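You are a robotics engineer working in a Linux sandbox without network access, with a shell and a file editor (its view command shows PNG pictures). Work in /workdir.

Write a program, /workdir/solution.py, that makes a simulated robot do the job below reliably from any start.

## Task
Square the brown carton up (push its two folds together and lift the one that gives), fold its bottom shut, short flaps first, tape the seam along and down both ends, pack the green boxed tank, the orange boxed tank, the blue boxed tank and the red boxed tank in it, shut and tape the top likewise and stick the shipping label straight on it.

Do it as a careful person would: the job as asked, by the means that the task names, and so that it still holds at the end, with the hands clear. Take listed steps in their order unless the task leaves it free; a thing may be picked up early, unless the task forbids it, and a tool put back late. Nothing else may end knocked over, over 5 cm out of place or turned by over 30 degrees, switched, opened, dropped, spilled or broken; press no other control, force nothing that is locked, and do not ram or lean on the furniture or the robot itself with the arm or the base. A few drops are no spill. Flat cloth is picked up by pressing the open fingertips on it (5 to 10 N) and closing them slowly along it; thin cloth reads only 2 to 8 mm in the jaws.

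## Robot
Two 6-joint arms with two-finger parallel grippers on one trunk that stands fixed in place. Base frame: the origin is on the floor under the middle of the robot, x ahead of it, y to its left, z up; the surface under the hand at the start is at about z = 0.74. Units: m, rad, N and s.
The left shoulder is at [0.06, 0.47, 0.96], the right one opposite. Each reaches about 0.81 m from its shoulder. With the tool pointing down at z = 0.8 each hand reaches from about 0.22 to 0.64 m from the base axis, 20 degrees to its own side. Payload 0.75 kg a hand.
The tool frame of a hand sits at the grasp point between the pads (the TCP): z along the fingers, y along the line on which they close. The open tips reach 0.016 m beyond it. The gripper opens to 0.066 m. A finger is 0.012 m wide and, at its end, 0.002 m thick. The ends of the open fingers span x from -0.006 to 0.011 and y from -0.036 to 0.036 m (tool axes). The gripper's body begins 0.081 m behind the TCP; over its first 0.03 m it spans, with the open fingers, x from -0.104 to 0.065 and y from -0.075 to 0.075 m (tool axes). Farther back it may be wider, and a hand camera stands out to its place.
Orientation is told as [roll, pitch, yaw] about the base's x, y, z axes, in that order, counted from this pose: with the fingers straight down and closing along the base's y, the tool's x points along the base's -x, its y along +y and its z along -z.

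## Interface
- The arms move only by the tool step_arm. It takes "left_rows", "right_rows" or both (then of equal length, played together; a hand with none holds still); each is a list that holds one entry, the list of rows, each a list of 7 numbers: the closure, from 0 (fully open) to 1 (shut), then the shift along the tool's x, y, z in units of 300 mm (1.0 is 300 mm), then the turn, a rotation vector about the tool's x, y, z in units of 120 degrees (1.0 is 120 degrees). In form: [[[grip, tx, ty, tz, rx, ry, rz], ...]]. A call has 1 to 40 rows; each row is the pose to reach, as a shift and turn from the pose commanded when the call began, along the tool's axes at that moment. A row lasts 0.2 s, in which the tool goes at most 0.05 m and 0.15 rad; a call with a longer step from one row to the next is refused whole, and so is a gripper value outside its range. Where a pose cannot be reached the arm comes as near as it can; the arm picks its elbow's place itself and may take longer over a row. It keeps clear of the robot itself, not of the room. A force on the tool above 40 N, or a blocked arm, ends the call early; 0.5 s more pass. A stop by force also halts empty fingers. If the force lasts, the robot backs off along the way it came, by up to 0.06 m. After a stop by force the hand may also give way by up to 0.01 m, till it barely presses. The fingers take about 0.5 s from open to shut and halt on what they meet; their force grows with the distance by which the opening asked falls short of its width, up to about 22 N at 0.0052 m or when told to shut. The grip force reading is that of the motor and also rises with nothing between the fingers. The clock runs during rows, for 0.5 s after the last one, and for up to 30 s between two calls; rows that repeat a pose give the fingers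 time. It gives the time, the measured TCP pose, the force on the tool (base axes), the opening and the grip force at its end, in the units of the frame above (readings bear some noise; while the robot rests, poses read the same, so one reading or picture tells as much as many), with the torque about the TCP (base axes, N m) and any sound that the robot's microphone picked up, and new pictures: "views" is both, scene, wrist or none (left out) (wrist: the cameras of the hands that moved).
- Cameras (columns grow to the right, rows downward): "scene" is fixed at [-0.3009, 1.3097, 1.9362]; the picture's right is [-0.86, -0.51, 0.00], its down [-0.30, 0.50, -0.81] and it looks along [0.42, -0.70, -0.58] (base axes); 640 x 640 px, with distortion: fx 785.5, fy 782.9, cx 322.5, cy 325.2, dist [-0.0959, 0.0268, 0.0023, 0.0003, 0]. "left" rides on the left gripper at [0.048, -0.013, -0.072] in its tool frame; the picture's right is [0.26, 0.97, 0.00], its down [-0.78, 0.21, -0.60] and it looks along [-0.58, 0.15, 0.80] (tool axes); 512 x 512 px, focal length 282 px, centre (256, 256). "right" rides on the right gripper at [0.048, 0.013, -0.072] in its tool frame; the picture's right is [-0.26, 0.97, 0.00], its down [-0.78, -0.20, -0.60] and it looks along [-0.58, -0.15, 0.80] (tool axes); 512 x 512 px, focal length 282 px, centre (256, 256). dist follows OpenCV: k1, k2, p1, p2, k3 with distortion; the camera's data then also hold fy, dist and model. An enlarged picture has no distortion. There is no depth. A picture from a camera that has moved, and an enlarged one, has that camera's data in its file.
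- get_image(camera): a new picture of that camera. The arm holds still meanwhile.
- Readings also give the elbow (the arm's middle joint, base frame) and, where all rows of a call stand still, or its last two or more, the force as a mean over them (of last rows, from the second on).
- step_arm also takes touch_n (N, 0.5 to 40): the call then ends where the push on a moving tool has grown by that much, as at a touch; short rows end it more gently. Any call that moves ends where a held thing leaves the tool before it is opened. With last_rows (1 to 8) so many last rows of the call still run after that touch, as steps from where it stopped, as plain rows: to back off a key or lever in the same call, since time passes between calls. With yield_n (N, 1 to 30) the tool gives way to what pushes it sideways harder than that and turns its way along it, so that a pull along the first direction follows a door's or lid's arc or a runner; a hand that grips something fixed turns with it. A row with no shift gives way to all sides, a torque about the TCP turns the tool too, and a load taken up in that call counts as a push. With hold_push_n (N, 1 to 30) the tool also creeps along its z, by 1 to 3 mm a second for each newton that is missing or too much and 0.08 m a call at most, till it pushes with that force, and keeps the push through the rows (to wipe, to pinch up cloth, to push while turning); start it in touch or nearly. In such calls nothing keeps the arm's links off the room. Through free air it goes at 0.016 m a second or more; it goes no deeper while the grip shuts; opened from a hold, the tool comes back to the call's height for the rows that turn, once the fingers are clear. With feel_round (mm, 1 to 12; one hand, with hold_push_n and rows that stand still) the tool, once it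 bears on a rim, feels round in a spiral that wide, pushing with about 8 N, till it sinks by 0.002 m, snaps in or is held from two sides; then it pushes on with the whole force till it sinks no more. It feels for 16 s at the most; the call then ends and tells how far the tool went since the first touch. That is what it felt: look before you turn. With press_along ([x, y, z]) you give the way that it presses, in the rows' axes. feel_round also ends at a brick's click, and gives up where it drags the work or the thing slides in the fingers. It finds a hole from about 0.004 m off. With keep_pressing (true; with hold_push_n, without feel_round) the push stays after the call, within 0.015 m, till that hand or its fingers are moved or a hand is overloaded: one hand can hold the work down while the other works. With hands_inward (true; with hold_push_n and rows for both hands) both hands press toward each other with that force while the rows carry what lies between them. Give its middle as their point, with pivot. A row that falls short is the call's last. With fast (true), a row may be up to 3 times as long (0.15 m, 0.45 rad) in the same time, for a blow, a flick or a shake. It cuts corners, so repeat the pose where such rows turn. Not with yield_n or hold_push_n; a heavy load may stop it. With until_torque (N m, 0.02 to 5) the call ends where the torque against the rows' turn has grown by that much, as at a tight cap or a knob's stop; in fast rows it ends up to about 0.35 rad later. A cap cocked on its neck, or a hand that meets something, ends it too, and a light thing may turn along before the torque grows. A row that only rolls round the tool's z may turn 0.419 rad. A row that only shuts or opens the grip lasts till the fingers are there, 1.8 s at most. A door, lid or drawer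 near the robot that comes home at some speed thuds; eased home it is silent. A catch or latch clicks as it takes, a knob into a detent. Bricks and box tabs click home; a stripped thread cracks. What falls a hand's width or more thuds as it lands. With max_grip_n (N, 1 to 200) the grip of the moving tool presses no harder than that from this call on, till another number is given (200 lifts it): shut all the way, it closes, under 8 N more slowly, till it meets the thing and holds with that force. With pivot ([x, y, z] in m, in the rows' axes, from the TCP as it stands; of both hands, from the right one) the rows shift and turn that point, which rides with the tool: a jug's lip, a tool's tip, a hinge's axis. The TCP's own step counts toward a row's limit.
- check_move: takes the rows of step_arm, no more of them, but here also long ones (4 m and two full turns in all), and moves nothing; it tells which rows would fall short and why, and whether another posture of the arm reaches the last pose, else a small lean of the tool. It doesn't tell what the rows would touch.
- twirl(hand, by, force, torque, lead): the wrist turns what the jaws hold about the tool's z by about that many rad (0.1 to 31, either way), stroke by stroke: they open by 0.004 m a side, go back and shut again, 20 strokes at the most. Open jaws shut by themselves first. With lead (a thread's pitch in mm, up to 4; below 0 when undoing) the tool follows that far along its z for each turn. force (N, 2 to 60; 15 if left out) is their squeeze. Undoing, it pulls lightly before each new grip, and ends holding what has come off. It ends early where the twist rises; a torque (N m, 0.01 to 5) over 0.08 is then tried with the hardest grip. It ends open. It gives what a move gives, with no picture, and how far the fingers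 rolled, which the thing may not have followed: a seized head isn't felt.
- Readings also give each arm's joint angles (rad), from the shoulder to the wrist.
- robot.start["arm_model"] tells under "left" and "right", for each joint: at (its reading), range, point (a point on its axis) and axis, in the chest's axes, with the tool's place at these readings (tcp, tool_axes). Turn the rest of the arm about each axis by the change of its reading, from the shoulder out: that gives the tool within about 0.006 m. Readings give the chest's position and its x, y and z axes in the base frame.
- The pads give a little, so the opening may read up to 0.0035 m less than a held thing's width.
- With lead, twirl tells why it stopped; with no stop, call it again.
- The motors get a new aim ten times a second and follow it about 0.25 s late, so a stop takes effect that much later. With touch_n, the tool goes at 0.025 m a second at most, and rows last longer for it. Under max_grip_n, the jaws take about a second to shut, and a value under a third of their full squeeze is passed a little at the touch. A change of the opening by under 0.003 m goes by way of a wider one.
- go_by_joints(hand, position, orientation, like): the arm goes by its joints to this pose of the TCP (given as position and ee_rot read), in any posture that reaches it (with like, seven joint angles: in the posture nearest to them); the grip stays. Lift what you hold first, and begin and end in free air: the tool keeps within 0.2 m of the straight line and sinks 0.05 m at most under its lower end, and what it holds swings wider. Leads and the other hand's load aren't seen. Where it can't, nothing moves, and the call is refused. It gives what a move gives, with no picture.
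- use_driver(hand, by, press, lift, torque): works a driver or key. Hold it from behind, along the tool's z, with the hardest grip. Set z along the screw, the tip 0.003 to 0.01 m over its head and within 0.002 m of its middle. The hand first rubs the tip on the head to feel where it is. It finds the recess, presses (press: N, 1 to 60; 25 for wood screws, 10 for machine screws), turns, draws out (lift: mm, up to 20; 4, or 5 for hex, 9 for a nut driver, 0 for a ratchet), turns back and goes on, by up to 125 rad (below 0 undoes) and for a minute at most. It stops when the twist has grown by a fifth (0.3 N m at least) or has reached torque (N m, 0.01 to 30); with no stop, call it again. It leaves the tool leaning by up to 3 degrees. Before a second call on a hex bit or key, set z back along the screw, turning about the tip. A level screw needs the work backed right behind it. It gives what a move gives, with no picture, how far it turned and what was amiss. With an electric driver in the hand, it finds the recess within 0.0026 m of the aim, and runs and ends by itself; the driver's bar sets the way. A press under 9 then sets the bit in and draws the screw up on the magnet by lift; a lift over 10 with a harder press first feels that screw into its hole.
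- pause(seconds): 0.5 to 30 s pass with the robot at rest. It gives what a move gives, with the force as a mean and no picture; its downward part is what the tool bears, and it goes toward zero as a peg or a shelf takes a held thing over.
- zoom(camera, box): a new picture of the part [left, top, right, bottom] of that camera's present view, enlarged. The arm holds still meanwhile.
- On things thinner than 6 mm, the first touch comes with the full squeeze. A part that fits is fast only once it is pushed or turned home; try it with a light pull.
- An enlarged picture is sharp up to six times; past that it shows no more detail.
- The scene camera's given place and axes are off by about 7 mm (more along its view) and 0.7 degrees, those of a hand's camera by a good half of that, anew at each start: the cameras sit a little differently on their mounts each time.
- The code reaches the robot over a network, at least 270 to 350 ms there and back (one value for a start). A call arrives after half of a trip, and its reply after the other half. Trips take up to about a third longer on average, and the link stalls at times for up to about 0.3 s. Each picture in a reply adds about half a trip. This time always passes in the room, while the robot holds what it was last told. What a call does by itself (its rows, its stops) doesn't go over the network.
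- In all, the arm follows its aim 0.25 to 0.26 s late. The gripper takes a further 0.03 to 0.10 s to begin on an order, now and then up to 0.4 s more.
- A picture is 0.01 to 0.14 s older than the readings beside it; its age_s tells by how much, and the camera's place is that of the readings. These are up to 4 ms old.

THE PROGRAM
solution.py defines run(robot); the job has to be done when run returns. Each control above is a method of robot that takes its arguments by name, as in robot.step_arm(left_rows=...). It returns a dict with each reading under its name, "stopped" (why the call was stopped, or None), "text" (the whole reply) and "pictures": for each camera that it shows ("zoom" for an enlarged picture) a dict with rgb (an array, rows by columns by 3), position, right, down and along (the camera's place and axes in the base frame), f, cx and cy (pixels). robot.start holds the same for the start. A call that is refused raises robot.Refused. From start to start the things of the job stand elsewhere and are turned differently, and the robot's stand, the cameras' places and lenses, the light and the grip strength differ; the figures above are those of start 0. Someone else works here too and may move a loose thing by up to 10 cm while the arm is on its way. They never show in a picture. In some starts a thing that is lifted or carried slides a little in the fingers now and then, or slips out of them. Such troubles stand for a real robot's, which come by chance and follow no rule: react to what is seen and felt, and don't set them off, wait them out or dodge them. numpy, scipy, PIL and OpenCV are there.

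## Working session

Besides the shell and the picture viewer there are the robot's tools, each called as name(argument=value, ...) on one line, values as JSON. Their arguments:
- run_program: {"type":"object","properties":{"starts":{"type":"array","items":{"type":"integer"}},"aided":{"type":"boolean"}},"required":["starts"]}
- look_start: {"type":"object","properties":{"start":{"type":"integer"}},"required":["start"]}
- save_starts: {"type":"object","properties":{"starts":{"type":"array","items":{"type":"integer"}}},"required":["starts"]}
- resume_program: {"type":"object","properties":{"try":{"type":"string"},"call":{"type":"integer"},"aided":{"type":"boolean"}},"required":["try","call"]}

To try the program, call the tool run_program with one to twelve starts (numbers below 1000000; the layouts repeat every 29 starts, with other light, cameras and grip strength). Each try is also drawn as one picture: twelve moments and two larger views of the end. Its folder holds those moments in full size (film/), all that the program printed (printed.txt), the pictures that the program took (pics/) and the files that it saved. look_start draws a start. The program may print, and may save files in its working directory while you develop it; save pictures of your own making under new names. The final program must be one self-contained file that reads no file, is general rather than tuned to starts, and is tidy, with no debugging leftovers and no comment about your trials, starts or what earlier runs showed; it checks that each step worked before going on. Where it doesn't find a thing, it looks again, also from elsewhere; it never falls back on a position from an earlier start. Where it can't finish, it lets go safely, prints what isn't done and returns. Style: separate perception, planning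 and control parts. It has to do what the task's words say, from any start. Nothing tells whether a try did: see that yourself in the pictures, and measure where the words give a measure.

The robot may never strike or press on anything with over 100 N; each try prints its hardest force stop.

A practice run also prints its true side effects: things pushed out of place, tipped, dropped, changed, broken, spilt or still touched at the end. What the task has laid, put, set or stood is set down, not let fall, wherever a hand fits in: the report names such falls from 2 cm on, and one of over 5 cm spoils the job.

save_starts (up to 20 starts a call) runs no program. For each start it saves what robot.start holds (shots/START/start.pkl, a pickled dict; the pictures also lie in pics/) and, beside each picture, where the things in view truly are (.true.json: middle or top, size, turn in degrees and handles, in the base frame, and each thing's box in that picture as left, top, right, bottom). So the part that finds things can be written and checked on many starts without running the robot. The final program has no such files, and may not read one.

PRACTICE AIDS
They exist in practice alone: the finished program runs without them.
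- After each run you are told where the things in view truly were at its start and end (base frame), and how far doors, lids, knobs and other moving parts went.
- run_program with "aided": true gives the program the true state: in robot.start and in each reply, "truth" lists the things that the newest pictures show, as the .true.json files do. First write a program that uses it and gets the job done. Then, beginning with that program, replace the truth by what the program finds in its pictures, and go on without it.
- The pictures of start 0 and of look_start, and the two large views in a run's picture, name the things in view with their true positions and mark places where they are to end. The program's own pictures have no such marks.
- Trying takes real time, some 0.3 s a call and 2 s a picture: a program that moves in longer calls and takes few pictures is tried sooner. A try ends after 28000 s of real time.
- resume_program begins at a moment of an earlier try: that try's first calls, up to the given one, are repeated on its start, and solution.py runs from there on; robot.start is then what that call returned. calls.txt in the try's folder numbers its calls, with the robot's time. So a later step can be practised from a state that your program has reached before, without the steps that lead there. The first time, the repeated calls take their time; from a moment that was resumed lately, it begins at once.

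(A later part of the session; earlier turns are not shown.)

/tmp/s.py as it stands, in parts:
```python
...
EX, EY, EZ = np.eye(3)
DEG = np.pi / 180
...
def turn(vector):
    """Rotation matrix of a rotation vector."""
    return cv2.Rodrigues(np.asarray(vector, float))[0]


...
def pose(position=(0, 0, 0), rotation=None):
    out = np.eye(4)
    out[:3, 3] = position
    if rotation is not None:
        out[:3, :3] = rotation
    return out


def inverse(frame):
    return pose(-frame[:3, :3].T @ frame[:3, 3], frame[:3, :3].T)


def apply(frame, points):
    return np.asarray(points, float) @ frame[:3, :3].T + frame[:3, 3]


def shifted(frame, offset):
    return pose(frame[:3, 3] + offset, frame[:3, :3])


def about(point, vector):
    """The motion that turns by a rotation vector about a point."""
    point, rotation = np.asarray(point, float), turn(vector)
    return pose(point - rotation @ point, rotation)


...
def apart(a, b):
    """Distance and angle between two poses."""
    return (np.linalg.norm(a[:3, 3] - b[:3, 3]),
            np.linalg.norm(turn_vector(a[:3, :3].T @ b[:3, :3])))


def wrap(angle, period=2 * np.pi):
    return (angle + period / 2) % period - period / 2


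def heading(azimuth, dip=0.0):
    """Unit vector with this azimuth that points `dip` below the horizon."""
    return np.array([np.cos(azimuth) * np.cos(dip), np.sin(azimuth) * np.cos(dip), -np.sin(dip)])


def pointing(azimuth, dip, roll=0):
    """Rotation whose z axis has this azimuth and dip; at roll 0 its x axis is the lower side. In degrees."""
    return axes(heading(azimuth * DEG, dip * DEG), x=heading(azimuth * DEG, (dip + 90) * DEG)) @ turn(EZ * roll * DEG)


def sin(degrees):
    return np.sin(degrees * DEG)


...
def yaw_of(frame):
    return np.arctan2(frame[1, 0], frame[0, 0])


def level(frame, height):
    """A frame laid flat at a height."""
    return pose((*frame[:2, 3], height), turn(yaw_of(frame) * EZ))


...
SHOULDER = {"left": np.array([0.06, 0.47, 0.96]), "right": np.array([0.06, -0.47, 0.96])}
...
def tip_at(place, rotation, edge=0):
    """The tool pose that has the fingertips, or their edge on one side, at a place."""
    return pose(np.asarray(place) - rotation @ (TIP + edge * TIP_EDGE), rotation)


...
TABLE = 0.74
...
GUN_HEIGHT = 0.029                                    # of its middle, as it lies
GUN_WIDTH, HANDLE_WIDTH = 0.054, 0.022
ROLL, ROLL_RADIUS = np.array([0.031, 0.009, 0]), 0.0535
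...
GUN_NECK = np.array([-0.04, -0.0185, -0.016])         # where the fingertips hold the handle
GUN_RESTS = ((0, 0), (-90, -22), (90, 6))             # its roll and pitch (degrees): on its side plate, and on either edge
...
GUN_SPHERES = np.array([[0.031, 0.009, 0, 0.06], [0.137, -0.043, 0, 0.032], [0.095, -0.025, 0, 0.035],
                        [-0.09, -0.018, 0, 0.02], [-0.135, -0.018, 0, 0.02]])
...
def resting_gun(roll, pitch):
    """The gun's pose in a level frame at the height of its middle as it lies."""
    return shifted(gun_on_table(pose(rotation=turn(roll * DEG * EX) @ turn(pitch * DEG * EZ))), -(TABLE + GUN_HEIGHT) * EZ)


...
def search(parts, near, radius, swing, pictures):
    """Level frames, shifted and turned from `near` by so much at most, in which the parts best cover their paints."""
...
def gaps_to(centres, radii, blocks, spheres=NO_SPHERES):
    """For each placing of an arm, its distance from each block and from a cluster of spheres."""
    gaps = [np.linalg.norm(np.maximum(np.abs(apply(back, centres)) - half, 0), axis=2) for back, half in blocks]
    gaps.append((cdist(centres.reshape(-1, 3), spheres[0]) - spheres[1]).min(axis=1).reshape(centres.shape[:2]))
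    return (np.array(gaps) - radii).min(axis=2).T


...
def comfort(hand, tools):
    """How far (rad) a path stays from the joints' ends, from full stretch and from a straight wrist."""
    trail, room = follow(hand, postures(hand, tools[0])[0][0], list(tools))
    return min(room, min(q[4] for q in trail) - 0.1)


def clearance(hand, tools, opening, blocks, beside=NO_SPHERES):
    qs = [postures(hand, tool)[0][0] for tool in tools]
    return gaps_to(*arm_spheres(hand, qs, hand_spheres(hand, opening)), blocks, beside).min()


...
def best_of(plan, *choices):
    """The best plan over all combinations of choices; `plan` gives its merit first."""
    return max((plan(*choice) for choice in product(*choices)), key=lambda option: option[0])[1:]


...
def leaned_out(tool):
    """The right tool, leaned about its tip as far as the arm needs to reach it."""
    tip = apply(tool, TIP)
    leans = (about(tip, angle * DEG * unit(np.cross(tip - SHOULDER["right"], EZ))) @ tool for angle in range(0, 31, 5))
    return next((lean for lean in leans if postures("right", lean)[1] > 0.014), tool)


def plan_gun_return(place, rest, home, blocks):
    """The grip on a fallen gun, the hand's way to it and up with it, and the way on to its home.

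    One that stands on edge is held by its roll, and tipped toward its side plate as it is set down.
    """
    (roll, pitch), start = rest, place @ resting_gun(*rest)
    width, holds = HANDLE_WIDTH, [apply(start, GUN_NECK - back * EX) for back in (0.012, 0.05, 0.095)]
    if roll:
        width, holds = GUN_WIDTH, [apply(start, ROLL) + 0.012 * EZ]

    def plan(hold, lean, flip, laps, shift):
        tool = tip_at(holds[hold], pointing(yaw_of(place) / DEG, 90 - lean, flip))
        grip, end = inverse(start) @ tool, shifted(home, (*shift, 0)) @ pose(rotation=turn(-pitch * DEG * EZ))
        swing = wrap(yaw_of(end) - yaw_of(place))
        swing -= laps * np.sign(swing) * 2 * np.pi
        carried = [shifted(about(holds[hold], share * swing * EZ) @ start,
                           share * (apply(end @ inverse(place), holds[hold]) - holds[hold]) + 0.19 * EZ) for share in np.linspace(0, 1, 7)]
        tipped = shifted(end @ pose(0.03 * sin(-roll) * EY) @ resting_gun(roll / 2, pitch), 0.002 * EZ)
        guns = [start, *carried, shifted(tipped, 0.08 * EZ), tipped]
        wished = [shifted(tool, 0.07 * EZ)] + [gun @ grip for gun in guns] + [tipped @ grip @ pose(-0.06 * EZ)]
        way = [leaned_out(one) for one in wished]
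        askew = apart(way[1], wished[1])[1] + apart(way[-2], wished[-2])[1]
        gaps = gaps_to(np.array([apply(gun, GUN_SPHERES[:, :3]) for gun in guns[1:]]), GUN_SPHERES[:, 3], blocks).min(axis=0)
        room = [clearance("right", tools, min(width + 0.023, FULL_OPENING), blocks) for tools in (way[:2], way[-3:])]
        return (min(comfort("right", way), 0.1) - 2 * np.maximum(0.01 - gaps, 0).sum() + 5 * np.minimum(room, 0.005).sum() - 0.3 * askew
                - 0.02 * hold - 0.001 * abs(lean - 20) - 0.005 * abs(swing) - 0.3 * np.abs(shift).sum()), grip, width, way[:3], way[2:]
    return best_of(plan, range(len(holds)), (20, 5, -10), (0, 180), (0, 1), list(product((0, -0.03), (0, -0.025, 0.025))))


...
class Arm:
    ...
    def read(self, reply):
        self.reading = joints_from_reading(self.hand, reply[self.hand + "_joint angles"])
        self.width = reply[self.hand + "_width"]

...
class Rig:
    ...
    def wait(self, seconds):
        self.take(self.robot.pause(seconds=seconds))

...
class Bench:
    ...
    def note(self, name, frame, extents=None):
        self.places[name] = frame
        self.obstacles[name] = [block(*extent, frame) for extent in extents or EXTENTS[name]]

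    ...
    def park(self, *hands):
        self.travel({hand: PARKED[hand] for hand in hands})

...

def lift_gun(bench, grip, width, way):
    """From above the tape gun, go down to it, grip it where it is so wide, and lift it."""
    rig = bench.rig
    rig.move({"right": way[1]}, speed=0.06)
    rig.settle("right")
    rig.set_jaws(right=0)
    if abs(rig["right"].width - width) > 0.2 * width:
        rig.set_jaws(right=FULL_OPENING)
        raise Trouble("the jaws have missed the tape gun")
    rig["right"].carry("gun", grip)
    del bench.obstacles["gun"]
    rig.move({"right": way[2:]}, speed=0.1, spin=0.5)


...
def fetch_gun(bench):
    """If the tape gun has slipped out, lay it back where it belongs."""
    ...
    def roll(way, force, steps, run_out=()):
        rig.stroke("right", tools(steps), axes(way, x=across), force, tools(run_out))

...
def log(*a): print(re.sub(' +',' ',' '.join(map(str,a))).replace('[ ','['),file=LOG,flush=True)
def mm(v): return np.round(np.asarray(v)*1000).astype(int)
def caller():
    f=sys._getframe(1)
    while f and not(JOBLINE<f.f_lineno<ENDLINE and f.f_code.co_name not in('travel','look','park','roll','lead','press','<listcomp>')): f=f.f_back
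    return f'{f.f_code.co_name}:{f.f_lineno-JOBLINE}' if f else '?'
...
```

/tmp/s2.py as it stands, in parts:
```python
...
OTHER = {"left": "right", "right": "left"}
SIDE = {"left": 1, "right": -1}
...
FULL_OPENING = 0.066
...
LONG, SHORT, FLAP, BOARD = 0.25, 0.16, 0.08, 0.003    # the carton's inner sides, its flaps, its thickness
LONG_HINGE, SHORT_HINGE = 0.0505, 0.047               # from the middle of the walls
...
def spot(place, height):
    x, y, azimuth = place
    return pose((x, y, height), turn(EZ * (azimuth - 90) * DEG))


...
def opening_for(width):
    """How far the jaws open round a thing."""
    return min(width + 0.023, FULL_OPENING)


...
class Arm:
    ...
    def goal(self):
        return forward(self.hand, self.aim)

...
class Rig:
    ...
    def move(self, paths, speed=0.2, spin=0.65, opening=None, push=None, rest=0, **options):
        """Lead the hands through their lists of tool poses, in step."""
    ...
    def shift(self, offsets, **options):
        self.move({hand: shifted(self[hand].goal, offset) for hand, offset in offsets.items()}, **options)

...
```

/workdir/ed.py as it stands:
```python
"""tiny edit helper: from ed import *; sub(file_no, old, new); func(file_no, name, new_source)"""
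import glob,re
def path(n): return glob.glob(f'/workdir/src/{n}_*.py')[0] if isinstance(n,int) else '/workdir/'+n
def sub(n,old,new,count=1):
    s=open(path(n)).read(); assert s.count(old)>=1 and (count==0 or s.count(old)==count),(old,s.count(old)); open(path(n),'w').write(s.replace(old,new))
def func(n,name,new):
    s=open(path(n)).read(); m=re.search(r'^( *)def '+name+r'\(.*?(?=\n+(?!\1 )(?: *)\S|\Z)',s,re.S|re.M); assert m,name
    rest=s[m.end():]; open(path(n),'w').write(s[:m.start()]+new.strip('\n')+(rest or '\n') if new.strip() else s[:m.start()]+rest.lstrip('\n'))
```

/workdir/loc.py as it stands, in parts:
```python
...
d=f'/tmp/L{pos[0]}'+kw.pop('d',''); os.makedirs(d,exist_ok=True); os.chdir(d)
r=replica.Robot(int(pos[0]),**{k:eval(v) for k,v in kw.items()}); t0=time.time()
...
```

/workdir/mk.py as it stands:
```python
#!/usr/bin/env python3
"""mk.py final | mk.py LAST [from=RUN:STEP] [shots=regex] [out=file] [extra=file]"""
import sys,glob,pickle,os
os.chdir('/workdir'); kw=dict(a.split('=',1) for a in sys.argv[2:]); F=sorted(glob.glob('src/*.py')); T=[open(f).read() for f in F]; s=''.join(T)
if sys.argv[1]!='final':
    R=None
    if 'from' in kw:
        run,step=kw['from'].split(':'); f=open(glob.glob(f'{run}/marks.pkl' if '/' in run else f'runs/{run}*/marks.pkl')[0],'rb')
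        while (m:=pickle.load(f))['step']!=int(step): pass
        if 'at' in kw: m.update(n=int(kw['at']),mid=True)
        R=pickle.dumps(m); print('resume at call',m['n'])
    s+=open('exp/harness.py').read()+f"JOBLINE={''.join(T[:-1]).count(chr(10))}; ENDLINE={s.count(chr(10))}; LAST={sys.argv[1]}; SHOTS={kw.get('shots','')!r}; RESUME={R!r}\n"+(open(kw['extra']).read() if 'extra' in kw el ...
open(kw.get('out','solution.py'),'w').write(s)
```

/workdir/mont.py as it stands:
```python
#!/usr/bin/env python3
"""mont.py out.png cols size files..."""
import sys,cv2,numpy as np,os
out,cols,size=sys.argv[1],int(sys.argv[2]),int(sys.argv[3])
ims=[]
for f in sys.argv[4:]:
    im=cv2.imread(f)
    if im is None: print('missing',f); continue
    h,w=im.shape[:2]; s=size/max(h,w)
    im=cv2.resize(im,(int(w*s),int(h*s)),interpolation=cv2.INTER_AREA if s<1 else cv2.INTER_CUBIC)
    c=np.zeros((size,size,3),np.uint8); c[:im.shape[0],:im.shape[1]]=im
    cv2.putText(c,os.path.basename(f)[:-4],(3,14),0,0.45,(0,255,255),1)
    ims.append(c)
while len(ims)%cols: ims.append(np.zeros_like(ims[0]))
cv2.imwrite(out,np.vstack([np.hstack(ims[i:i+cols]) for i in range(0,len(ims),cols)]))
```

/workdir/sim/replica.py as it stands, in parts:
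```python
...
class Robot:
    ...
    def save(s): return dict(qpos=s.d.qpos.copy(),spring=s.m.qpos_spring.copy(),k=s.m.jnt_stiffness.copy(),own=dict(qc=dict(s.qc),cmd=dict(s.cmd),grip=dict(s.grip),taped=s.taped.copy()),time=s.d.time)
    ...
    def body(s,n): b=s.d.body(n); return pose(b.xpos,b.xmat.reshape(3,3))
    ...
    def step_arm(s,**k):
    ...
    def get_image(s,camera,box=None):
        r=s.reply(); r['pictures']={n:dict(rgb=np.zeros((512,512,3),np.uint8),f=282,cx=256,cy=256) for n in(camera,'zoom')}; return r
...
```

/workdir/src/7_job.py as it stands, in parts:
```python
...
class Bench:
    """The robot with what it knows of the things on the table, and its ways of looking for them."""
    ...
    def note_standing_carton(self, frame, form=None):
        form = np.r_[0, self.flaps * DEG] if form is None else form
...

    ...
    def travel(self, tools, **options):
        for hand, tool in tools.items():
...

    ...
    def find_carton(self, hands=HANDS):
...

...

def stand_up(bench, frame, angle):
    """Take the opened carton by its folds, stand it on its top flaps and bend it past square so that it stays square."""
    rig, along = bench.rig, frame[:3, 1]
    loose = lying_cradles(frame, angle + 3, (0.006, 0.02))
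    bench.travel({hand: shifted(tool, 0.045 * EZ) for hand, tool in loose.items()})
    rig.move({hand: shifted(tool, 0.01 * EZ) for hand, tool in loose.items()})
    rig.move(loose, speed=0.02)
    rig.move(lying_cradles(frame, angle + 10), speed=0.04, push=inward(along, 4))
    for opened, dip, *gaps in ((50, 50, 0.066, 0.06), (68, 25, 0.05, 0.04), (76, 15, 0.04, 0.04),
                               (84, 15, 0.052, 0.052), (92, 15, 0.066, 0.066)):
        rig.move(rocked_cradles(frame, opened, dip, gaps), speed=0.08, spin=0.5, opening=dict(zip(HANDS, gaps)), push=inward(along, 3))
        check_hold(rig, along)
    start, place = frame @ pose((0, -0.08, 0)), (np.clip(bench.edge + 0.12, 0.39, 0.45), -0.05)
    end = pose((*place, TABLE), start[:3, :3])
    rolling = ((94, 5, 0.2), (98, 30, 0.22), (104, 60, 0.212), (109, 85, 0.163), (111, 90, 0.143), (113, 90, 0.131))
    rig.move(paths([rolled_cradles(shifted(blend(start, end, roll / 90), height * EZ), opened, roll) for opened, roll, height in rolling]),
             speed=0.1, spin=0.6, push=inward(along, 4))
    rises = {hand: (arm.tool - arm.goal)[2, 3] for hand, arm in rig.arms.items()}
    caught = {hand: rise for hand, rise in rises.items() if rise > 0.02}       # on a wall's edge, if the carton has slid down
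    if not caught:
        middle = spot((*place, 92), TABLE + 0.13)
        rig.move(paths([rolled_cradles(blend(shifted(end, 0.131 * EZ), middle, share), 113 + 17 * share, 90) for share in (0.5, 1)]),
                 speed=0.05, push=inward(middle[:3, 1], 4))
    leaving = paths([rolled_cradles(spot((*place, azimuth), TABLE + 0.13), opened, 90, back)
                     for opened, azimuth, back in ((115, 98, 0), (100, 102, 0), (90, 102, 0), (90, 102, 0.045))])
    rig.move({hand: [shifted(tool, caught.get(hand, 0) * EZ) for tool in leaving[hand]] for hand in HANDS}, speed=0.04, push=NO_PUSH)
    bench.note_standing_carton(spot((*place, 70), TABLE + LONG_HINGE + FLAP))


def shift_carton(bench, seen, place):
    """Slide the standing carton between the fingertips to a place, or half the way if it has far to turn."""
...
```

```bash
cd /workdir; cat > /tmp/e.py <<'E'
from ed import *
sub(5,"for angle in range(0, 31, 5))","for angle in range(0, 56, 5))")
func(5,'plan_gun_return','''def gun_holds(start, rest):
    """How wide a fallen gun is where it can be held, and those points: on its roll if it stands on edge, else on its handle."""
    if rest[0]:
        return GUN_WIDTH, [apply(start, ROLL) + 0.012 * EZ]
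    return HANDLE_WIDTH, [apply(start, GUN_NECK - back * EX) for back in (0.012, 0.05)]


def gun_crowding(guns, blocks):
    """By how much the parts of the gun come too near to other things."""
    gaps = gaps_to(np.array([apply(gun, GUN_SPHERES[:, :3]) for gun in guns]), GUN_SPHERES[:, 3], blocks).min(axis=0)
    return np.maximum(0.01 - gaps, 0).sum()


def plan_gun_drag(place, rest, blocks):
    """The grip on a fallen gun that lies far out, the hand's way to it, and the way on along the table toward the robot."""
    start = place @ resting_gun(*rest)
    width, holds = gun_holds(start, rest)

    def plan(hold, lean, flip, azimuth, length):
        upright, step = tip_at(hold, pointing(yaw_of(place) / DEG, 90 - lean, flip)), length * heading(azimuth * DEG)
        tool = leaned_out(upright)
        way = [tool @ pose(-0.07 * EZ), tool, shifted(tool, 0.003 * EZ), shifted(tool, step + 0.003 * EZ)]
        way.append(way[-1] @ pose(-0.06 * EZ))
        crowding = gun_crowding([shifted(start, share * step) for share in (0.5, 1)], blocks)
        room = [clearance("right", tools, opening_for(width), blocks) for tools in (way[:2], way[-2:])]
        return (min(comfort("right", way), 0.1) - 3 * crowding + 5 * np.minimum(room, 0.005).sum() - 0.3 * apart(tool, upright)[1]
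                - step[0]), inverse(start) @ tool, width, way[:3], way[2:]
    return best_of(plan, holds, (30, 0, -30), (0, 180), range(120, 241, 20), (0.06, 0.09, 0.12))


def plan_gun_return(place, rest, home, blocks):
    """The grip on a fallen gun, the hand's way to it and up with it, and the way on to its home, or just nearer if it lies far out.

    One that stands on edge is tipped toward its side plate as it is set down.
    """
    (roll, pitch), start = rest, place @ resting_gun(*rest)
    width, holds = gun_holds(start, rest)
    if min(np.linalg.norm((hold - SHOULDER["right"])[:2]) for hold in holds) > 0.66:
        return plan_gun_drag(place, rest, blocks)

    def plan(hold, lean, flip, laps, shift):
        tool = tip_at(holds[hold], pointing(yaw_of(place) / DEG, 90 - lean, flip))
        grip, end = inverse(start) @ tool, shifted(home, (*shift, 0)) @ pose(rotation=turn(-pitch * DEG * EZ))
        swing = wrap(yaw_of(end) - yaw_of(place))
        swing -= laps * np.sign(swing) * 2 * np.pi
        carried = [shifted(about(holds[hold], share * swing * EZ) @ start,
                           share * (apply(end @ inverse(place), holds[hold]) - holds[hold]) + 0.19 * EZ) for share in np.linspace(0, 1, 7)]
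        tipped = shifted(end @ pose(0.03 * sin(-roll) * EY) @ resting_gun(roll / 2, pitch), 0.002 * EZ)
        guns = [start, *carried, shifted(tipped, 0.08 * EZ), tipped]
        wished = [shifted(tool, 0.07 * EZ)] + [gun @ grip for gun in guns] + [tipped @ grip @ pose(-0.06 * EZ)]
        way = [leaned_out(one) for one in wished]
        askew = apart(way[1], wished[1])[1] + apart(way[-2], wished[-2])[1]
        room = [clearance("right", tools, opening_for(width), blocks) for tools in (way[:2], way[-3:])]
        return (min(comfort("right", way), 0.1) - 2 * gun_crowding(guns[1:], blocks) + 5 * np.minimum(room, 0.005).sum() - 0.3 * askew
                - 0.02 * hold - 0.001 * abs(lean - 20) - 0.005 * abs(swing) - 0.3 * np.abs(shift).sum()), grip, width, way[:3], way[2:]
    return best_of(plan, range(len(holds)), (20, 5, -10), (0, 180), (0, 1), list(product((0, -0.03), (0, -0.025, 0.025))))
''')
sub(7,'''            lift_gun(bench, grip, width, way)
            put_gun_back(bench)
''','''            lift_gun(bench, grip, width, way)
            put_gun_back(bench)
            bench.note("gun", level(bench.gun_way[-2] @ inverse(grip), TABLE + GUN_HEIGHT))
''')
E
PYTHONPATH=. python3 /tmp/e.py
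cat > /tmp/x_far.py <<'E'
def gun_state(b):
    P=SIM.body('gun'); return [mm(P[:3,3]),mm(P[:3,3]-b.gun_home[:3,3]),round(wrap(yaw_of(P)-yaw_of(b.gun_home))/DEG),'tilt',round(np.arccos(P[2,2])/DEG),f'{SIM.d.time:.0f}s']
_put=put_gun_back
def put_gun_back(b): log('lifted',*gun_state(b),round(b.rig['right'].width,4)); _put(b); log('put',*gun_state(b))
def tele(b):
    b.gun_home=b.places['gun']; a=SIM.m.jnt_qposadr[SIM.m.body('front').jntadr[0]]; SIM.d.qpos[a]+=5; del b.obstacles['carton']; b.check_carton=lambda:None
    for rest,x,y,yaw in ((0,.742,-.31,96),(1,.74,-.3,-100),(0,.72,-.3,-70)):
        F=pose((x,y,b.gun_home[2,3]),turn(yaw*DEG*EZ)); G=F@resting_gun(*GUN_RESTS[rest]); a=SIM.m.jnt_qposadr[SIM.m.body('gun').jntadr[0]]
        SIM.d.qpos[a:a+7]=[*(G[:3,3]+.001*EZ),*np.roll(Rotation.from_matrix(G[:3,:3]).as_quat(),1)]; SIM.d.qvel=0; SIM.wait(1); b.gun_astray=True; b.note('gun',F)
        log('CASE',rest,*gun_state(b))
        try: fetch_gun(b)
        except Trouble as t: log('TROUBLE',t)
        b.park('right')
STEPS=STEPS[:1]+(('t',tele),)
E
./mk.py 1 out=/tmp/s.py extra=/tmp/x_far.py; cat two.sh; (./loc.py 26 src=/tmp/s.py q=3 > /tmp/far26.txt 2>&1 &) ; (./loc.py 16 src=/tmp/s.py q=3 > /tmp/far16.txt 2>&1 &)
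cat > solution.py <<'E'
import numpy as np
from PIL import Image
def run(robot):
    def show(tag, r):
        print(tag, {k: np.round(r[k], 3).tolist() for k in ('left_position', 'right_position', 'left_ee_rot', 'left_ft_force')})
        z = robot.zoom(camera='scene', box=[170, 200, 430, 460])
        Image.fromarray(np.array(z['pictures']['zoom']['rgb'], np.uint8)).save(f'z_{tag}.png')
        print([(t.get('name'), t.get('middle') or t.get('top')) for t in z.get('truth', []) if 'carton' in str(t.get('name'))][:6])
    show('a', robot.start)
    Image.fromarray(np.array(robot.get_image(camera='left')['pictures']['left']['rgb'], np.uint8)).save('l_a.png')
    rows = [[[0, 0, 0, -k * 0.008 / 0.3, 0, 0, 0] for k in range(1, 9)]]
    show('b', robot.step_arm(left_rows=rows, right_rows=rows))
E
```

```text
#!/bin/bash
# two.sh A B [args]: two local layouts side by side
a=$1; b=$2; shift 2
(./loc.py $a "$@" > /tmp/la.txt 2>&1 & ./loc.py $b "$@" > /tmp/lb.txt 2>&1; wait); cat /tmp/la.txt; echo ======; cat /tmp/lb.txt
```

resume_program(try="079_start114", call=83, aided=true)

```text
start 114: the program ran to its end; ended at 189 s after 4 calls; force stops 0; side effects: order carton left bottom is still touched; order carton is still touched; picture: runs/080_start114/film.png
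truly, at the start (base frame, m): brown carton middle [0.49, 0.02, 0.742], turned -90.0 degrees; boxed tank middle [0.4, 0.225, 0.761], turned 3.0 degrees; brown carton inside top [0.445, 0.02, 0.823], turned -90.0 degrees; boxed tank middle [0.34, 0.344, 0.761], turned -98.0 degrees; boxed tank middle [0.551, 0.282, 0.761], turned 96.0 degrees; boxed tank middle [0.561, 0.408, 0.761], turned 11.0 degrees; shipping label middle [0.605, -0.5, 0.815], turned -90.0 degrees; brown carton front bottom flap middle [0.399, 0.02, 0.742], turned to 0.0 degrees (shut 90.0, open 0.0); brown carton left bottom flap middle [0.403, 0.065, 0.748], turned to 0.0 degrees (shut 90.0, open 0.0); brown carton back bottom flap middle [0.399, -0.14, 0.751], turned to 0.0 degrees (shut 90.0, open 0.0); spray mask middle [0.425, 0.57, 0.754], turned -89.0 degrees; spray mask middle [0.495, 0.57, 0.754], turned -88.0 degrees; brown carton right bottom flap middle [0.403, -0.185, 0.745], turned to -0.0 degrees (shut 90.0, open 0.0); spray mask middle [0.565, 0.57, 0.754], turned -92.0 degrees; brown carton left wall middle [0.49, 0.065, 0.748], turned to 2.0 degrees (shut 90.0, open 0.0); brown carton back wall middle [0.49, -0.14, 0.751], turned to 178.0 degrees (shut 90.0, open 0.0)
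truly, at the end (base frame, m): brown carton middle [0.315, 0.044, 0.885], turned -99.0 degrees; boxed tank middle [0.4, 0.225, 0.761], turned 3.0 degrees; brown carton inside top [0.397, 0.029, 0.927], turned -99.0 degrees; boxed tank middle [0.34, 0.344, 0.761], turned -98.0 degrees; boxed tank middle [0.551, 0.282, 0.761], turned 96.0 degrees; boxed tank middle [0.561, 0.408, 0.761], turned 11.0 degrees; shipping label middle [0.605, -0.5, 0.815], turned -90.0 degrees; brown carton left bottom flap middle [0.414, 0.139, 0.977], turned to -0.6 degrees (shut 90.0, open 0.0); brown carton left wall middle [0.413, 0.144, 0.89], turned to 80.4 degrees (shut 90.0, open 0.0); brown carton left top flap middle [0.411, 0.15, 0.803], turned to 0.0 degrees (shut 90.0, open 0.0); brown carton front bottom flap middle [0.317, 0.038, 0.976], turned to 0.3 degrees (shut 90.0, open 0.0); red tape gun middle [0.509, -0.366, 0.769], turned 2.0 degrees; brown carton right wall middle [0.374, -0.106, 0.874], turned to 80.4 degrees (shut 90.0, open 0.0); brown carton right bottom flap middle [0.375, -0.112, 0.961], turned to 0.0 degrees (shut 90.0, open 0.0); brown carton front top flap middle [0.314, 0.051, 0.794], turned to 0.1 degrees (shut 90.0, open 0.0); brown carton back bottom flap middle [0.472, -0.012, 0.97], turned to 0.0 degrees (shut 90.0, open 0.0)
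truly, parts that move: brown carton front bottom flap turns from 90 (shut) to 0 (open) degrees: 0 at the start, 0 to 0.3 on the way, 0.3 at the end; brown carton left bottom flap turns from 90 (shut) to 0 (open) degrees: 0 at the start, -0.6 to 1.4 on the way, -0.6 at the end; brown carton back bottom flap turns from 90 (shut) to 0 (open) degrees: 0 at the start, 0 to 0 on the way, 0 at the end; brown carton right bottom flap turns from 90 (shut) to 0 (open) degrees: -0 at the start, -0 to -0 on the way, 0 at the end; brown carton left wall turns from 90 (shut) to 0 (open) degrees: 2 at the start, 2 to 135 on the way, 80.4 at the end; brown carton back wall turns from 90 (shut) to 0 (open) degrees: 178 at the start, 45 to 178 on the way, 96.1 at the end; brown carton left top flap turns from 90 (shut) to 0 (open) degrees: 0 at the start, 0 to 0 on the way, 0 at the end; brown carton front top flap turns from 90 (shut) to 0 (open) degrees: 0 at the start, 0 to 0.2 on the way, 0.1 at the end
a {'left_position': [0.391, 0.135, 0.926], 'right_position': [0.455, -0.227, 0.876], 'left_ee_rot': [-0.025, 1.217, 1.927], 'left_ft_force': [3.5, -3.7, -3.3]}
[('brown carton', None), ('brown carton inside', [0.411, -0.032, 0.916]), ('brown carton left bottom flap', None), ('brown carton left wall', None), ('brown carton right wall', None), ('brown carton right bottom flap', None)]
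b {'left_position': [0.369, 0.192, 0.948], 'right_position': [0.479, -0.282, 0.9], 'left_ee_rot': [-0.054, 1.219, 1.896], 'left_ft_force': [4.0, -2.8, -3.0]}
[('brown carton', None), ('brown carton inside', [0.397, 0.029, 0.927]), ('brown carton left bottom flap', None), ('brown carton left wall', None), ('brown carton left top flap', None), ('brown carton front bottom flap', None)]
```

```bash
cd /workdir; ./mk.py final; cat /tmp/far26.txt /tmp/far16.txt | cut -c1-200; D=$(ls -d runs/080*); ls $D; ./mont.py /tmp/m.png 3 560 $D/z_a.png $D/l_a.png $D/z_b.png
```

```text
STEP 1 call 4 edge 245 9s | CASE 0 [742 -310 769] [283 21 0] 96 tilt 0 10s | FAIL 8 KeyError('carton') tele:899 fetch_gun:461 17s
TIGHT
CONTACTS
MOVED carton 336275 gun 283
sim 17s wall 2s
STEP 1 call 4 edge 245 9s | CASE 0 [742 -310 769] [251 -22 0] 95 tilt 0 10s | FAIL 8 KeyError('carton') tele:899 fetch_gun:461 17s
TIGHT
CONTACTS
MOVED carton 336275 gun 251
sim 17s wall 2s
calls.txt
film
film.png
l_a.png
pics
printed.txt
solution.py
z_a.png
z_b.png
```

View /tmp/m.png

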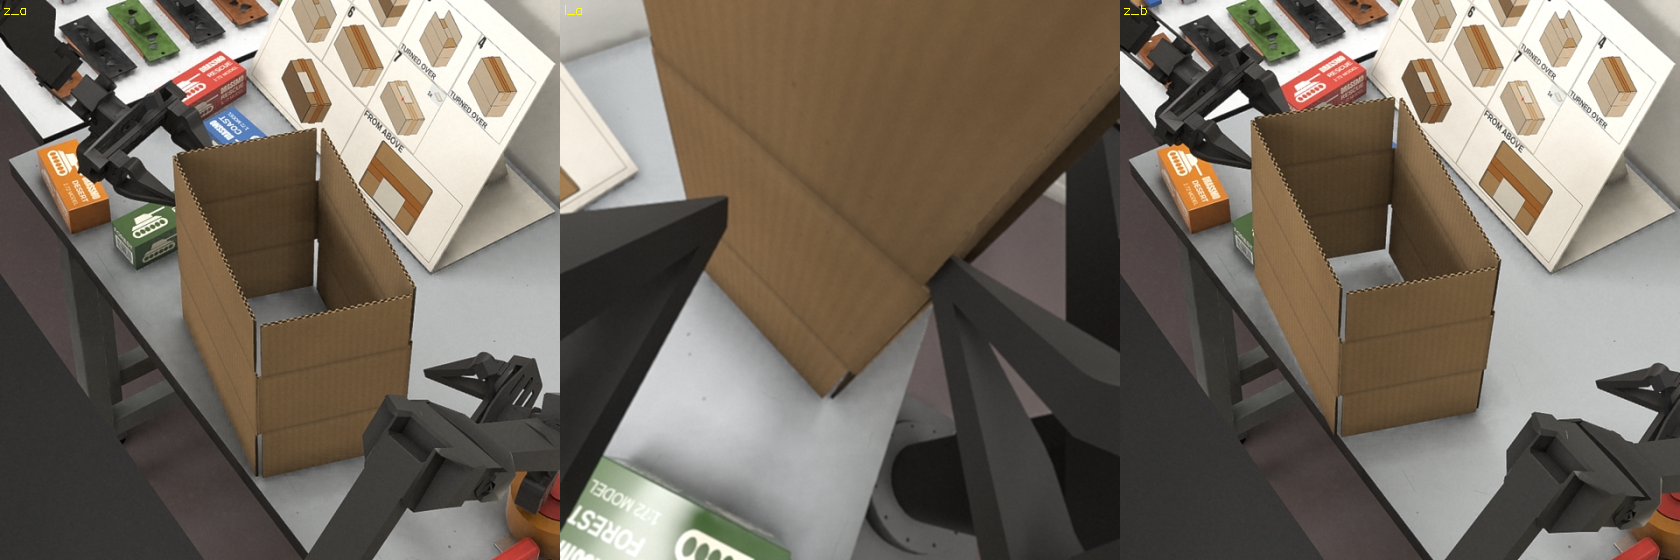

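```bash
cd /workdir; sed -i "s/del b.obstacles\['carton'\]/b.obstacles['carton']=[block((5,5,0),(5.1,5.1,.1))]/" /tmp/x_far.py; ./mk.py 1 out=/tmp/s.py extra=/tmp/x_far.py; (./loc.py 26 src=/tmp/s.py q=3 > /tmp/far26.txt 2>&1 &) ; (./loc.py 16 src=/tmp/s.py q=3 > /tmp/far16.txt 2>&1 &); python3 - <<'E'
import re
for n in ('spot','on_wall','top_of','holding_down','carton_parts','flare_long_flaps','tip_at'):
    for f in ('src/5_plans.py','src/4_travel.py','src/2_things.py','src/1_geometry.py','src/7_job.py'):
        m=re.search(r'^def '+n+r'\(.*?\n\n\n',open(f).read()+'\n\n\n',re.S|re.M)
        if m: print(m.group(0)[:-1])
E
sed -n 5,14p src/2_things.py; grep -n "^HANDS\|^SIDE\|^OTHER" src/*.py; grep -n -A9 "def beside(self\|def shift(self\|def set_jaws" src/6_control.py | cut -d- -f2-
```

```text
def spot(place, height):
    x, y, azimuth = place
    return pose((x, y, height), turn(EZ * (azimuth - 90) * DEG))


def on_wall(frame, hold, out=0.0, rise=0.0):
    """Both fingertips on a wall of the standing carton; hold: the wall's azimuth, the hand's dip and its lean to the side."""
    azimuth, dip, lean = hold
    normal = heading(azimuth * DEG)
    rotation = turn(normal * lean * DEG) @ pointing(azimuth + 180, dip)
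    return frame @ tip_at(normal * (OUTSIDE + out) + (0.008 + rise) * EZ, rotation, -1)


def top_of(carton):
    return shifted(carton, OUTSIDE[2] * EZ)


def holding_down(top, x, y, z, dip=60, azimuth=-90):
    """The left fingertips on the shut carton."""
    return within_reach("left", top @ tip_at((x, y, z), pointing(azimuth, dip), 1))


def carton_parts(form):
    """The carton about its middle: y along the seam, z up its tube.

    form: the skew of the short walls, then the angles of the upper and of the lower flaps, each in the
    order +x, +y, -x, -y; a flap is open at 0 and shut at a right angle.
    """
    across, parts = heading(form[0]), []
    sides = [(across * SHORT / 2, EY, LONG, LONG_HINGE), (EY * LONG / 2, -across, SHORT, SHORT_HINGE)]
    sides += [(-middle, -along, length, hinge) for middle, along, length, hinge in sides]
    for k, (middle, along, length, hinge) in enumerate(sides):
        wall = pose(middle, axes(EZ, y=along))
        parts.append(apply(wall, box((0, -length / 2, -hinge), (BOARD, length / 2, hinge))))
        for end, angle in ((1, form[1 + k]), (-1, form[5 + k])):
            flap = box((0, BOARD - length / 2, 0), (BOARD, length / 2 - BOARD, end * FLAP))
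            parts.append(apply(wall @ pose(end * hinge * EZ, turn(-end * angle * EY)), flap))
    return [("card", corners) for corners in parts]


def flare_long_flaps(bench, seen):
    """Bend the upper long flaps outward, both at once so that the carton stays put."""
    rig, behind = bench.rig, SHORT / 2 - FLAP * np.sin(seen.form[1 + LONG_FLAPS]) - 0.017
    rig.set_jaws(left=0, right=0)
    bench.travel(inside_long_flaps(seen.frame, behind, 0.1))
    rig.move(paths([inside_long_flaps(seen.frame, *step) for step in ((behind, 0.068), ((0.09, 0.09), 0.061), ((0.122, 0.122), 0.055))]),
             speed=0.04)
    rig.wait(5)
    rig.move(paths([inside_long_flaps(seen.frame, (0.085, 0.085), z) for z in (0.07, 0.11)]), speed=0.06)
    rig.set_jaws(left=FULL_OPENING, right=FULL_OPENING)
    bench.flaps[LONG_FLAPS] = -16
    bench.note_standing_carton(seen.frame)


def tip_at(place, rotation, edge=0):
    """The tool pose that has the fingertips, or their edge on one side, at a place."""
    return pose(np.asarray(place) - rotation @ (TIP + edge * TIP_EDGE), rotation)


# ======================================================================

TABLE = 0.74
LONG, SHORT, FLAP, BOARD = 0.25, 0.16, 0.08, 0.003    # the carton's inner sides, its flaps, its thickness
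LONG_HINGE, SHORT_HINGE = 0.0505, 0.047               # from the middle of the walls
OUTSIDE = np.array([SHORT / 2, LONG / 2, LONG_HINGE]) + BOARD    # half the size of the shut carton
TANK = np.array([0.115, 0.052, 0.042])
TANK_PAINTS = ("green", "orange", "blue", "red")
LABEL = np.array([0.114, 0.076])
LABEL_HEIGHT = 0.075                                  # on its feeder
src/1_geometry.py:125:HANDS = ("left", "right")
src/1_geometry.py:126:OTHER = {"left": "right", "right": "left"}
src/1_geometry.py:127:SIDE = {"left": 1, "right": -1}
158:    def beside(self, hand, laden=True):
        """The spheres that cover the other arm."""
        other = self[OTHER[hand]]
        centres, radii = other.spheres([other.q], laden)
        return centres[0], radii

    def picture(self, hand):
        return Picture(self.robot.get_image(camera=hand)["pictures"][hand], self[hand], self.beside(hand, laden=False))

167:    def set_jaws(self, **openings):
        if any(self[hand].opening != width for hand, width in openings.items()):
            self.move({}, opening=openings)

    def jump(self, hand, tool, like=None):
        """Go by the joints; afterwards the commanded pose is known exactly."""
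        arm = self[hand]
        q = postures(hand, tool)[0][0] if like is None else nearest_posture(hand, tool, like)[0]
        arm.trim, arm.push = np.zeros(6), np.zeros(3)
        side = np.clip(arm.side + (q - arm.aim) / 0.002, -1, 1)
-
261:    def shift(self, offsets, **options):
        self.move({hand: shifted(self[hand].goal, offset) for hand, offset in offsets.items()}, **options)

    def squeeze(self, force, rows, rise=0.0):
        """Let the robot itself press both hands toward each other, while the left one's aim rises."""
        arguments = {}
        for hand, arm in self.arms.items():
            commands = [shifted(arm.command, (hand == "left") * share * rise * EZ) for share in np.linspace(0, 1, rows)]
            arguments[hand + "_rows"] = [arm.encode(commands)]
            arm.command, arm.unsure = commands[-1], True
```

```bash
cd /workdir; cat > /tmp/e.py <<'E'
from ed import *
sub(7,'''def stand_up(bench, frame, angle):''','''def free_finger(bench, hand):
    """A fingertip may be wedged between two flaps: draw it out while the other hand holds the standing carton by a short flap."""
    rig, other = bench.rig, OTHER[hand]
    seen = bench.find_carton([other])
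    middle = (0, SIDE[other] * LONG / 2, SHORT_HINGE + 0.02)
    pinch = seen.frame @ tip_at(middle, pointing(seen.form[0] / DEG, 90))
    bench.travel({other: shifted(pinch, 0.09 * EZ)})
    rig.move({other: pinch}, speed=0.06)
    rig.set_jaws(**{other: 0})
    rig.shift({hand: -0.05 * rig[hand].goal[:3, 2]}, speed=0.04)
    rig.set_jaws(**{other: FULL_OPENING})
    rig.shift({other: 0.09 * EZ})


def stand_up(bench, frame, angle):''')
sub(7,'''    bench.note_standing_carton(spot((*place, 70), TABLE + LONG_HINGE + FLAP))
''','''    bench.note_standing_carton(spot((*place, 70), TABLE + LONG_HINGE + FLAP))
    if caught:
        free_finger(bench, max(caught, key=caught.get))
''')
E
PYTHONPATH=. python3 /tmp/e.py; ./mk.py final; cat >> solution.py <<'E'


def run(robot):
    from PIL import Image
    def show(tag):
        z = robot.zoom(camera='scene', box=[150, 180, 450, 480])
        Image.fromarray(np.array(z['pictures']['zoom']['rgb'], np.uint8)).save(f'z_{tag}.png')
        print(tag, [t.get('top') for t in z.get('truth', []) if 'inside' in str(t.get('name'))], z.get('left_ft_force'))
    b = Bench(robot); b.edge = 0.295; b.obstacles = {}
    b.note_standing_carton(spot((0.415, -0.05, 70), TABLE + LONG_HINGE + FLAP))
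    sj = b.rig.set_jaws
    def set_jaws(**k):
        if k.get('right'): show('b')
        sj(**k)
    b.rig.set_jaws = set_jaws
    free_finger(b, 'left'); print(b.places['carton'][:3, 3]); show('c')
E
cat /tmp/far26.txt /tmp/far16.txt
```

```text
Traceback (most recent call last):
  File "/workdir/./loc.py", line 14, in <module>
    try: S['run'](r)
         ~~~~~~~~^^^
  File "/tmp/s.py", line 2408, in run
    pickle.dump(m,MARKS); MARKS.flush(); log('STEP',k,'call',rec.n,*['edge',mm(bench.edge)]*(k==1))
    ~~~~~~~~~~~^^^^^^^^^
AttributeError: Can't get local object 'tele.<locals>.<lambda>'
Setback: the jaws have missed the tape gun.
Setback: a hand has lost what it held.
put [661 -301 769] [202 30 0] -70 tilt 0 207s | lifted [655 -305 964] [195 26 195] -71 tilt 15 226s 0.022 | put [456 -306 769] [-3 24 0] 0 tilt 0 240s
TIGHT 405r.q2=1 406r.q2=1 407r.q2=1 409r.q2=4 162r.q2=6 413r.q2=1 438r.q2=1 439r.q2=7
CONTACTS right.finger0~table@28.4-32.4 right.finger1~wall@28.5-32.1 gun.roller~right.rail@119.4-133.4 gun~wall@127.7-129.2 feeder~gun.roll@134.4-135.4
MOVED carton 96948790 gun 24
sim 249s wall 27s
Traceback (most recent call last):
  File "/workdir/./loc.py", line 14, in <module>
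    try: S['run'](r)
         ~~~~~~~~^^^
  File "/tmp/s.py", line 2408, in run
    pickle.dump(m,MARKS); MARKS.flush(); log('STEP',k,'call',rec.n,*['edge',mm(bench.edge)]*(k==1))
    ~~~~~~~~~~~^^^^^^^^^
AttributeError: Can't get local object 'tele.<locals>.<lambda>'
Setback: the jaws have missed the tape gun.
Setback: a hand has lost what it held.
put [605 -294 769] [114 -7 0] -67 tilt 0 217s | lifted [603 -295 957] [112 -7 188] -67 tilt 2 238s 0.022 | put [486 -288 769] [-5 0 0] 0 tilt 0 252s
TIGHT 405r.q2=1 406r.q2=1 407r.q2=1 409r.q2=4 162r.q2=6 413r.q2=1 438r.q2=1 439r.q2=6
CONTACTS right.finger1~table@28.8-32.7 right.finger0~wall@28.9-32.5 feeder~gun.handle@81.4-81.4 gun.roller~right.rail@129.2-143.2 gun~wall@137.5-139.0 feeder~gun.roll@144.2-145.2 gun.roller~right.bracket@176.5-176.5 feeder~gun.roller@209.7-212.9
MOVED carton 108047870 gun 6 label 84
sim 261s wall 29s
```

resume_program(try="079_start114", call=83, aided=true)

```text
start 114: the program ran to its end; ended at 205 s after 11 calls; force stops 0; side effects: none; picture: runs/081_start114/film.png
truly, at the start (base frame, m): brown carton middle [0.49, 0.02, 0.742], turned -90.0 degrees; boxed tank middle [0.4, 0.225, 0.761], turned 3.0 degrees; brown carton inside top [0.445, 0.02, 0.823], turned -90.0 degrees; boxed tank middle [0.34, 0.344, 0.761], turned -98.0 degrees; boxed tank middle [0.551, 0.282, 0.761], turned 96.0 degrees; boxed tank middle [0.561, 0.408, 0.761], turned 11.0 degrees; shipping label middle [0.605, -0.5, 0.815], turned -90.0 degrees; brown carton front bottom flap middle [0.399, 0.02, 0.742], turned to 0.0 degrees (shut 90.0, open 0.0); brown carton left bottom flap middle [0.403, 0.065, 0.748], turned to 0.0 degrees (shut 90.0, open 0.0); brown carton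 back bottom flap middle [0.399, -0.14, 0.751], turned to 0.0 degrees (shut 90.0, open 0.0); spray mask middle [0.425, 0.57, 0.754], turned -89.0 degrees; spray mask middle [0.495, 0.57, 0.754], turned -88.0 degrees; brown carton right bottom flap middle [0.403, -0.185, 0.745], turned to -0.0 degrees (shut 90.0, open 0.0); spray mask middle [0.565, 0.57, 0.754], turned -92.0 degrees; brown carton left wall middle [0.49, 0.065, 0.748], turned to 2.0 degrees (shut 90.0, open 0.0); brown carton back wall middle [0.49, -0.14, 0.751], turned to 178.0 degrees (shut 90.0, open 0.0)
truly, at the end (base frame, m): brown carton middle [0.325, -0.008, 0.871], turned -99.0 degrees; boxed tank middle [0.4, 0.225, 0.761], turned 3.0 degrees; brown carton inside top [0.406, -0.021, 0.916], turned -99.0 degrees; boxed tank middle [0.34, 0.344, 0.761], turned -98.0 degrees; boxed tank middle [0.551, 0.282, 0.761], turned 96.0 degrees; boxed tank middle [0.561, 0.408, 0.761], turned 11.0 degrees; shipping label middle [0.605, -0.5, 0.815], turned -90.0 degrees; brown carton right bottom flap middle [0.382, -0.159, 0.959], turned to 1.3 degrees (shut 90.0, open 0.0); brown carton left bottom flap middle [0.423, 0.092, 0.959], turned to -1.4 degrees (shut 90.0, open 0.0); brown carton left wall middle [0.423, 0.091, 0.871], turned to 80.0 degrees (shut 90.0, open 0.0); brown carton back bottom flap middle [0.48, -0.061, 0.963], turned to 0.0 degrees (shut 90.0, open 0.0); brown carton right wall middle [0.382, -0.16, 0.871], turned to 80.0 degrees (shut 90.0, open 0.0); brown carton front bottom flap middle [0.325, -0.008, 0.963], turned to 0.3 degrees (shut 90.0, open 0.0); brown carton left top flap middle [0.423, 0.091, 0.784], turned to 0.0 degrees (shut 90.0, open 0.0); brown carton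 back wall middle [0.48, -0.061, 0.871], turned to 100.0 degrees (shut 90.0, open 0.0); brown carton right top flap middle [0.382, -0.16, 0.784], turned to -0.0 degrees (shut 90.0, open 0.0)
truly, parts that move: brown carton front bottom flap turns from 90 (shut) to 0 (open) degrees: 0 at the start, 0 to 0.3 on the way, 0.3 at the end; brown carton left bottom flap turns from 90 (shut) to 0 (open) degrees: 0 at the start, -1.4 to 0 on the way, -1.4 at the end; brown carton back bottom flap turns from 90 (shut) to 0 (open) degrees: 0 at the start, 0 to 0 on the way, 0 at the end; brown carton right bottom flap turns from 90 (shut) to 0 (open) degrees: -0 at the start, -0 to 1.7 on the way, 1.3 at the end; brown carton left wall turns from 90 (shut) to 0 (open) degrees: 2 at the start, 2 to 83.9 on the way, 80 at the end; brown carton back wall turns from 90 (shut) to 0 (open) degrees: 178 at the start, 96.1 to 178 on the way, 100 at the end; brown carton right wall turns from 90 (shut) to 0 (open) degrees: 83.9 at the start, 80 to 83.9 on the way, 80 at the end; brown carton right top flap turns from 90 (shut) to 0 (open) degrees: -0 at the start, -0 to -0 on the way, -0 at the end
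b [[0.406, -0.021, 0.916]] None
[ 0.40797788 -0.03671368  0.8705    ]
c [[0.406, -0.021, 0.916]] None
```

```bash
cd /workdir; ./mk.py final; cat /tmp/far26.txt /tmp/far16.txt; D=$(ls -d runs/081*); ./mont.py /tmp/m.png 2 560 $D/z_b.png $D/z_c.png
```

```text
Traceback (most recent call last):
  File "/workdir/./loc.py", line 14, in <module>
    try: S['run'](r)
         ~~~~~~~~^^^
  File "/tmp/s.py", line 2408, in run
    pickle.dump(m,MARKS); MARKS.flush(); log('STEP',k,'call',rec.n,*['edge',mm(bench.edge)]*(k==1))
    ~~~~~~~~~~~^^^^^^^^^
AttributeError: Can't get local object 'tele.<locals>.<lambda>'
Setback: the jaws have missed the tape gun.
Setback: a hand has lost what it held.
put [661 -301 769] [202 30 0] -70 tilt 0 207s | lifted [655 -305 964] [195 26 195] -71 tilt 15 226s 0.022 | put [456 -306 769] [-3 24 0] 0 tilt 0 240s
TIGHT 405r.q2=1 406r.q2=1 407r.q2=1 409r.q2=4 162r.q2=6 413r.q2=1 438r.q2=1 439r.q2=7
CONTACTS right.finger0~table@28.4-32.4 right.finger1~wall@28.5-32.1 gun.roller~right.rail@119.4-133.4 gun~wall@127.7-129.2 feeder~gun.roll@134.4-135.4
MOVED carton 96948790 gun 24
sim 249s wall 27s
Traceback (most recent call last):
  File "/workdir/./loc.py", line 14, in <module>
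    try: S['run'](r)
         ~~~~~~~~^^^
  File "/tmp/s.py", line 2408, in run
    pickle.dump(m,MARKS); MARKS.flush(); log('STEP',k,'call',rec.n,*['edge',mm(bench.edge)]*(k==1))
    ~~~~~~~~~~~^^^^^^^^^
AttributeError: Can't get local object 'tele.<locals>.<lambda>'
Setback: the jaws have missed the tape gun.
Setback: a hand has lost what it held.
put [605 -294 769] [114 -7 0] -67 tilt 0 217s | lifted [603 -295 957] [112 -7 188] -67 tilt 2 238s 0.022 | put [486 -288 769] [-5 0 0] 0 tilt 0 252s
TIGHT 405r.q2=1 406r.q2=1 407r.q2=1 409r.q2=4 162r.q2=6 413r.q2=1 438r.q2=1 439r.q2=6
CONTACTS right.finger1~table@28.8-32.7 right.finger0~wall@28.9-32.5 feeder~gun.handle@81.4-81.4 gun.roller~right.rail@129.2-143.2 gun~wall@137.5-139.0 feeder~gun.roll@144.2-145.2 gun.roller~right.bracket@176.5-176.5 feeder~gun.roller@209.7-212.9
MOVED carton 108047870 gun 6 label 84
sim 261s wall 29s
```

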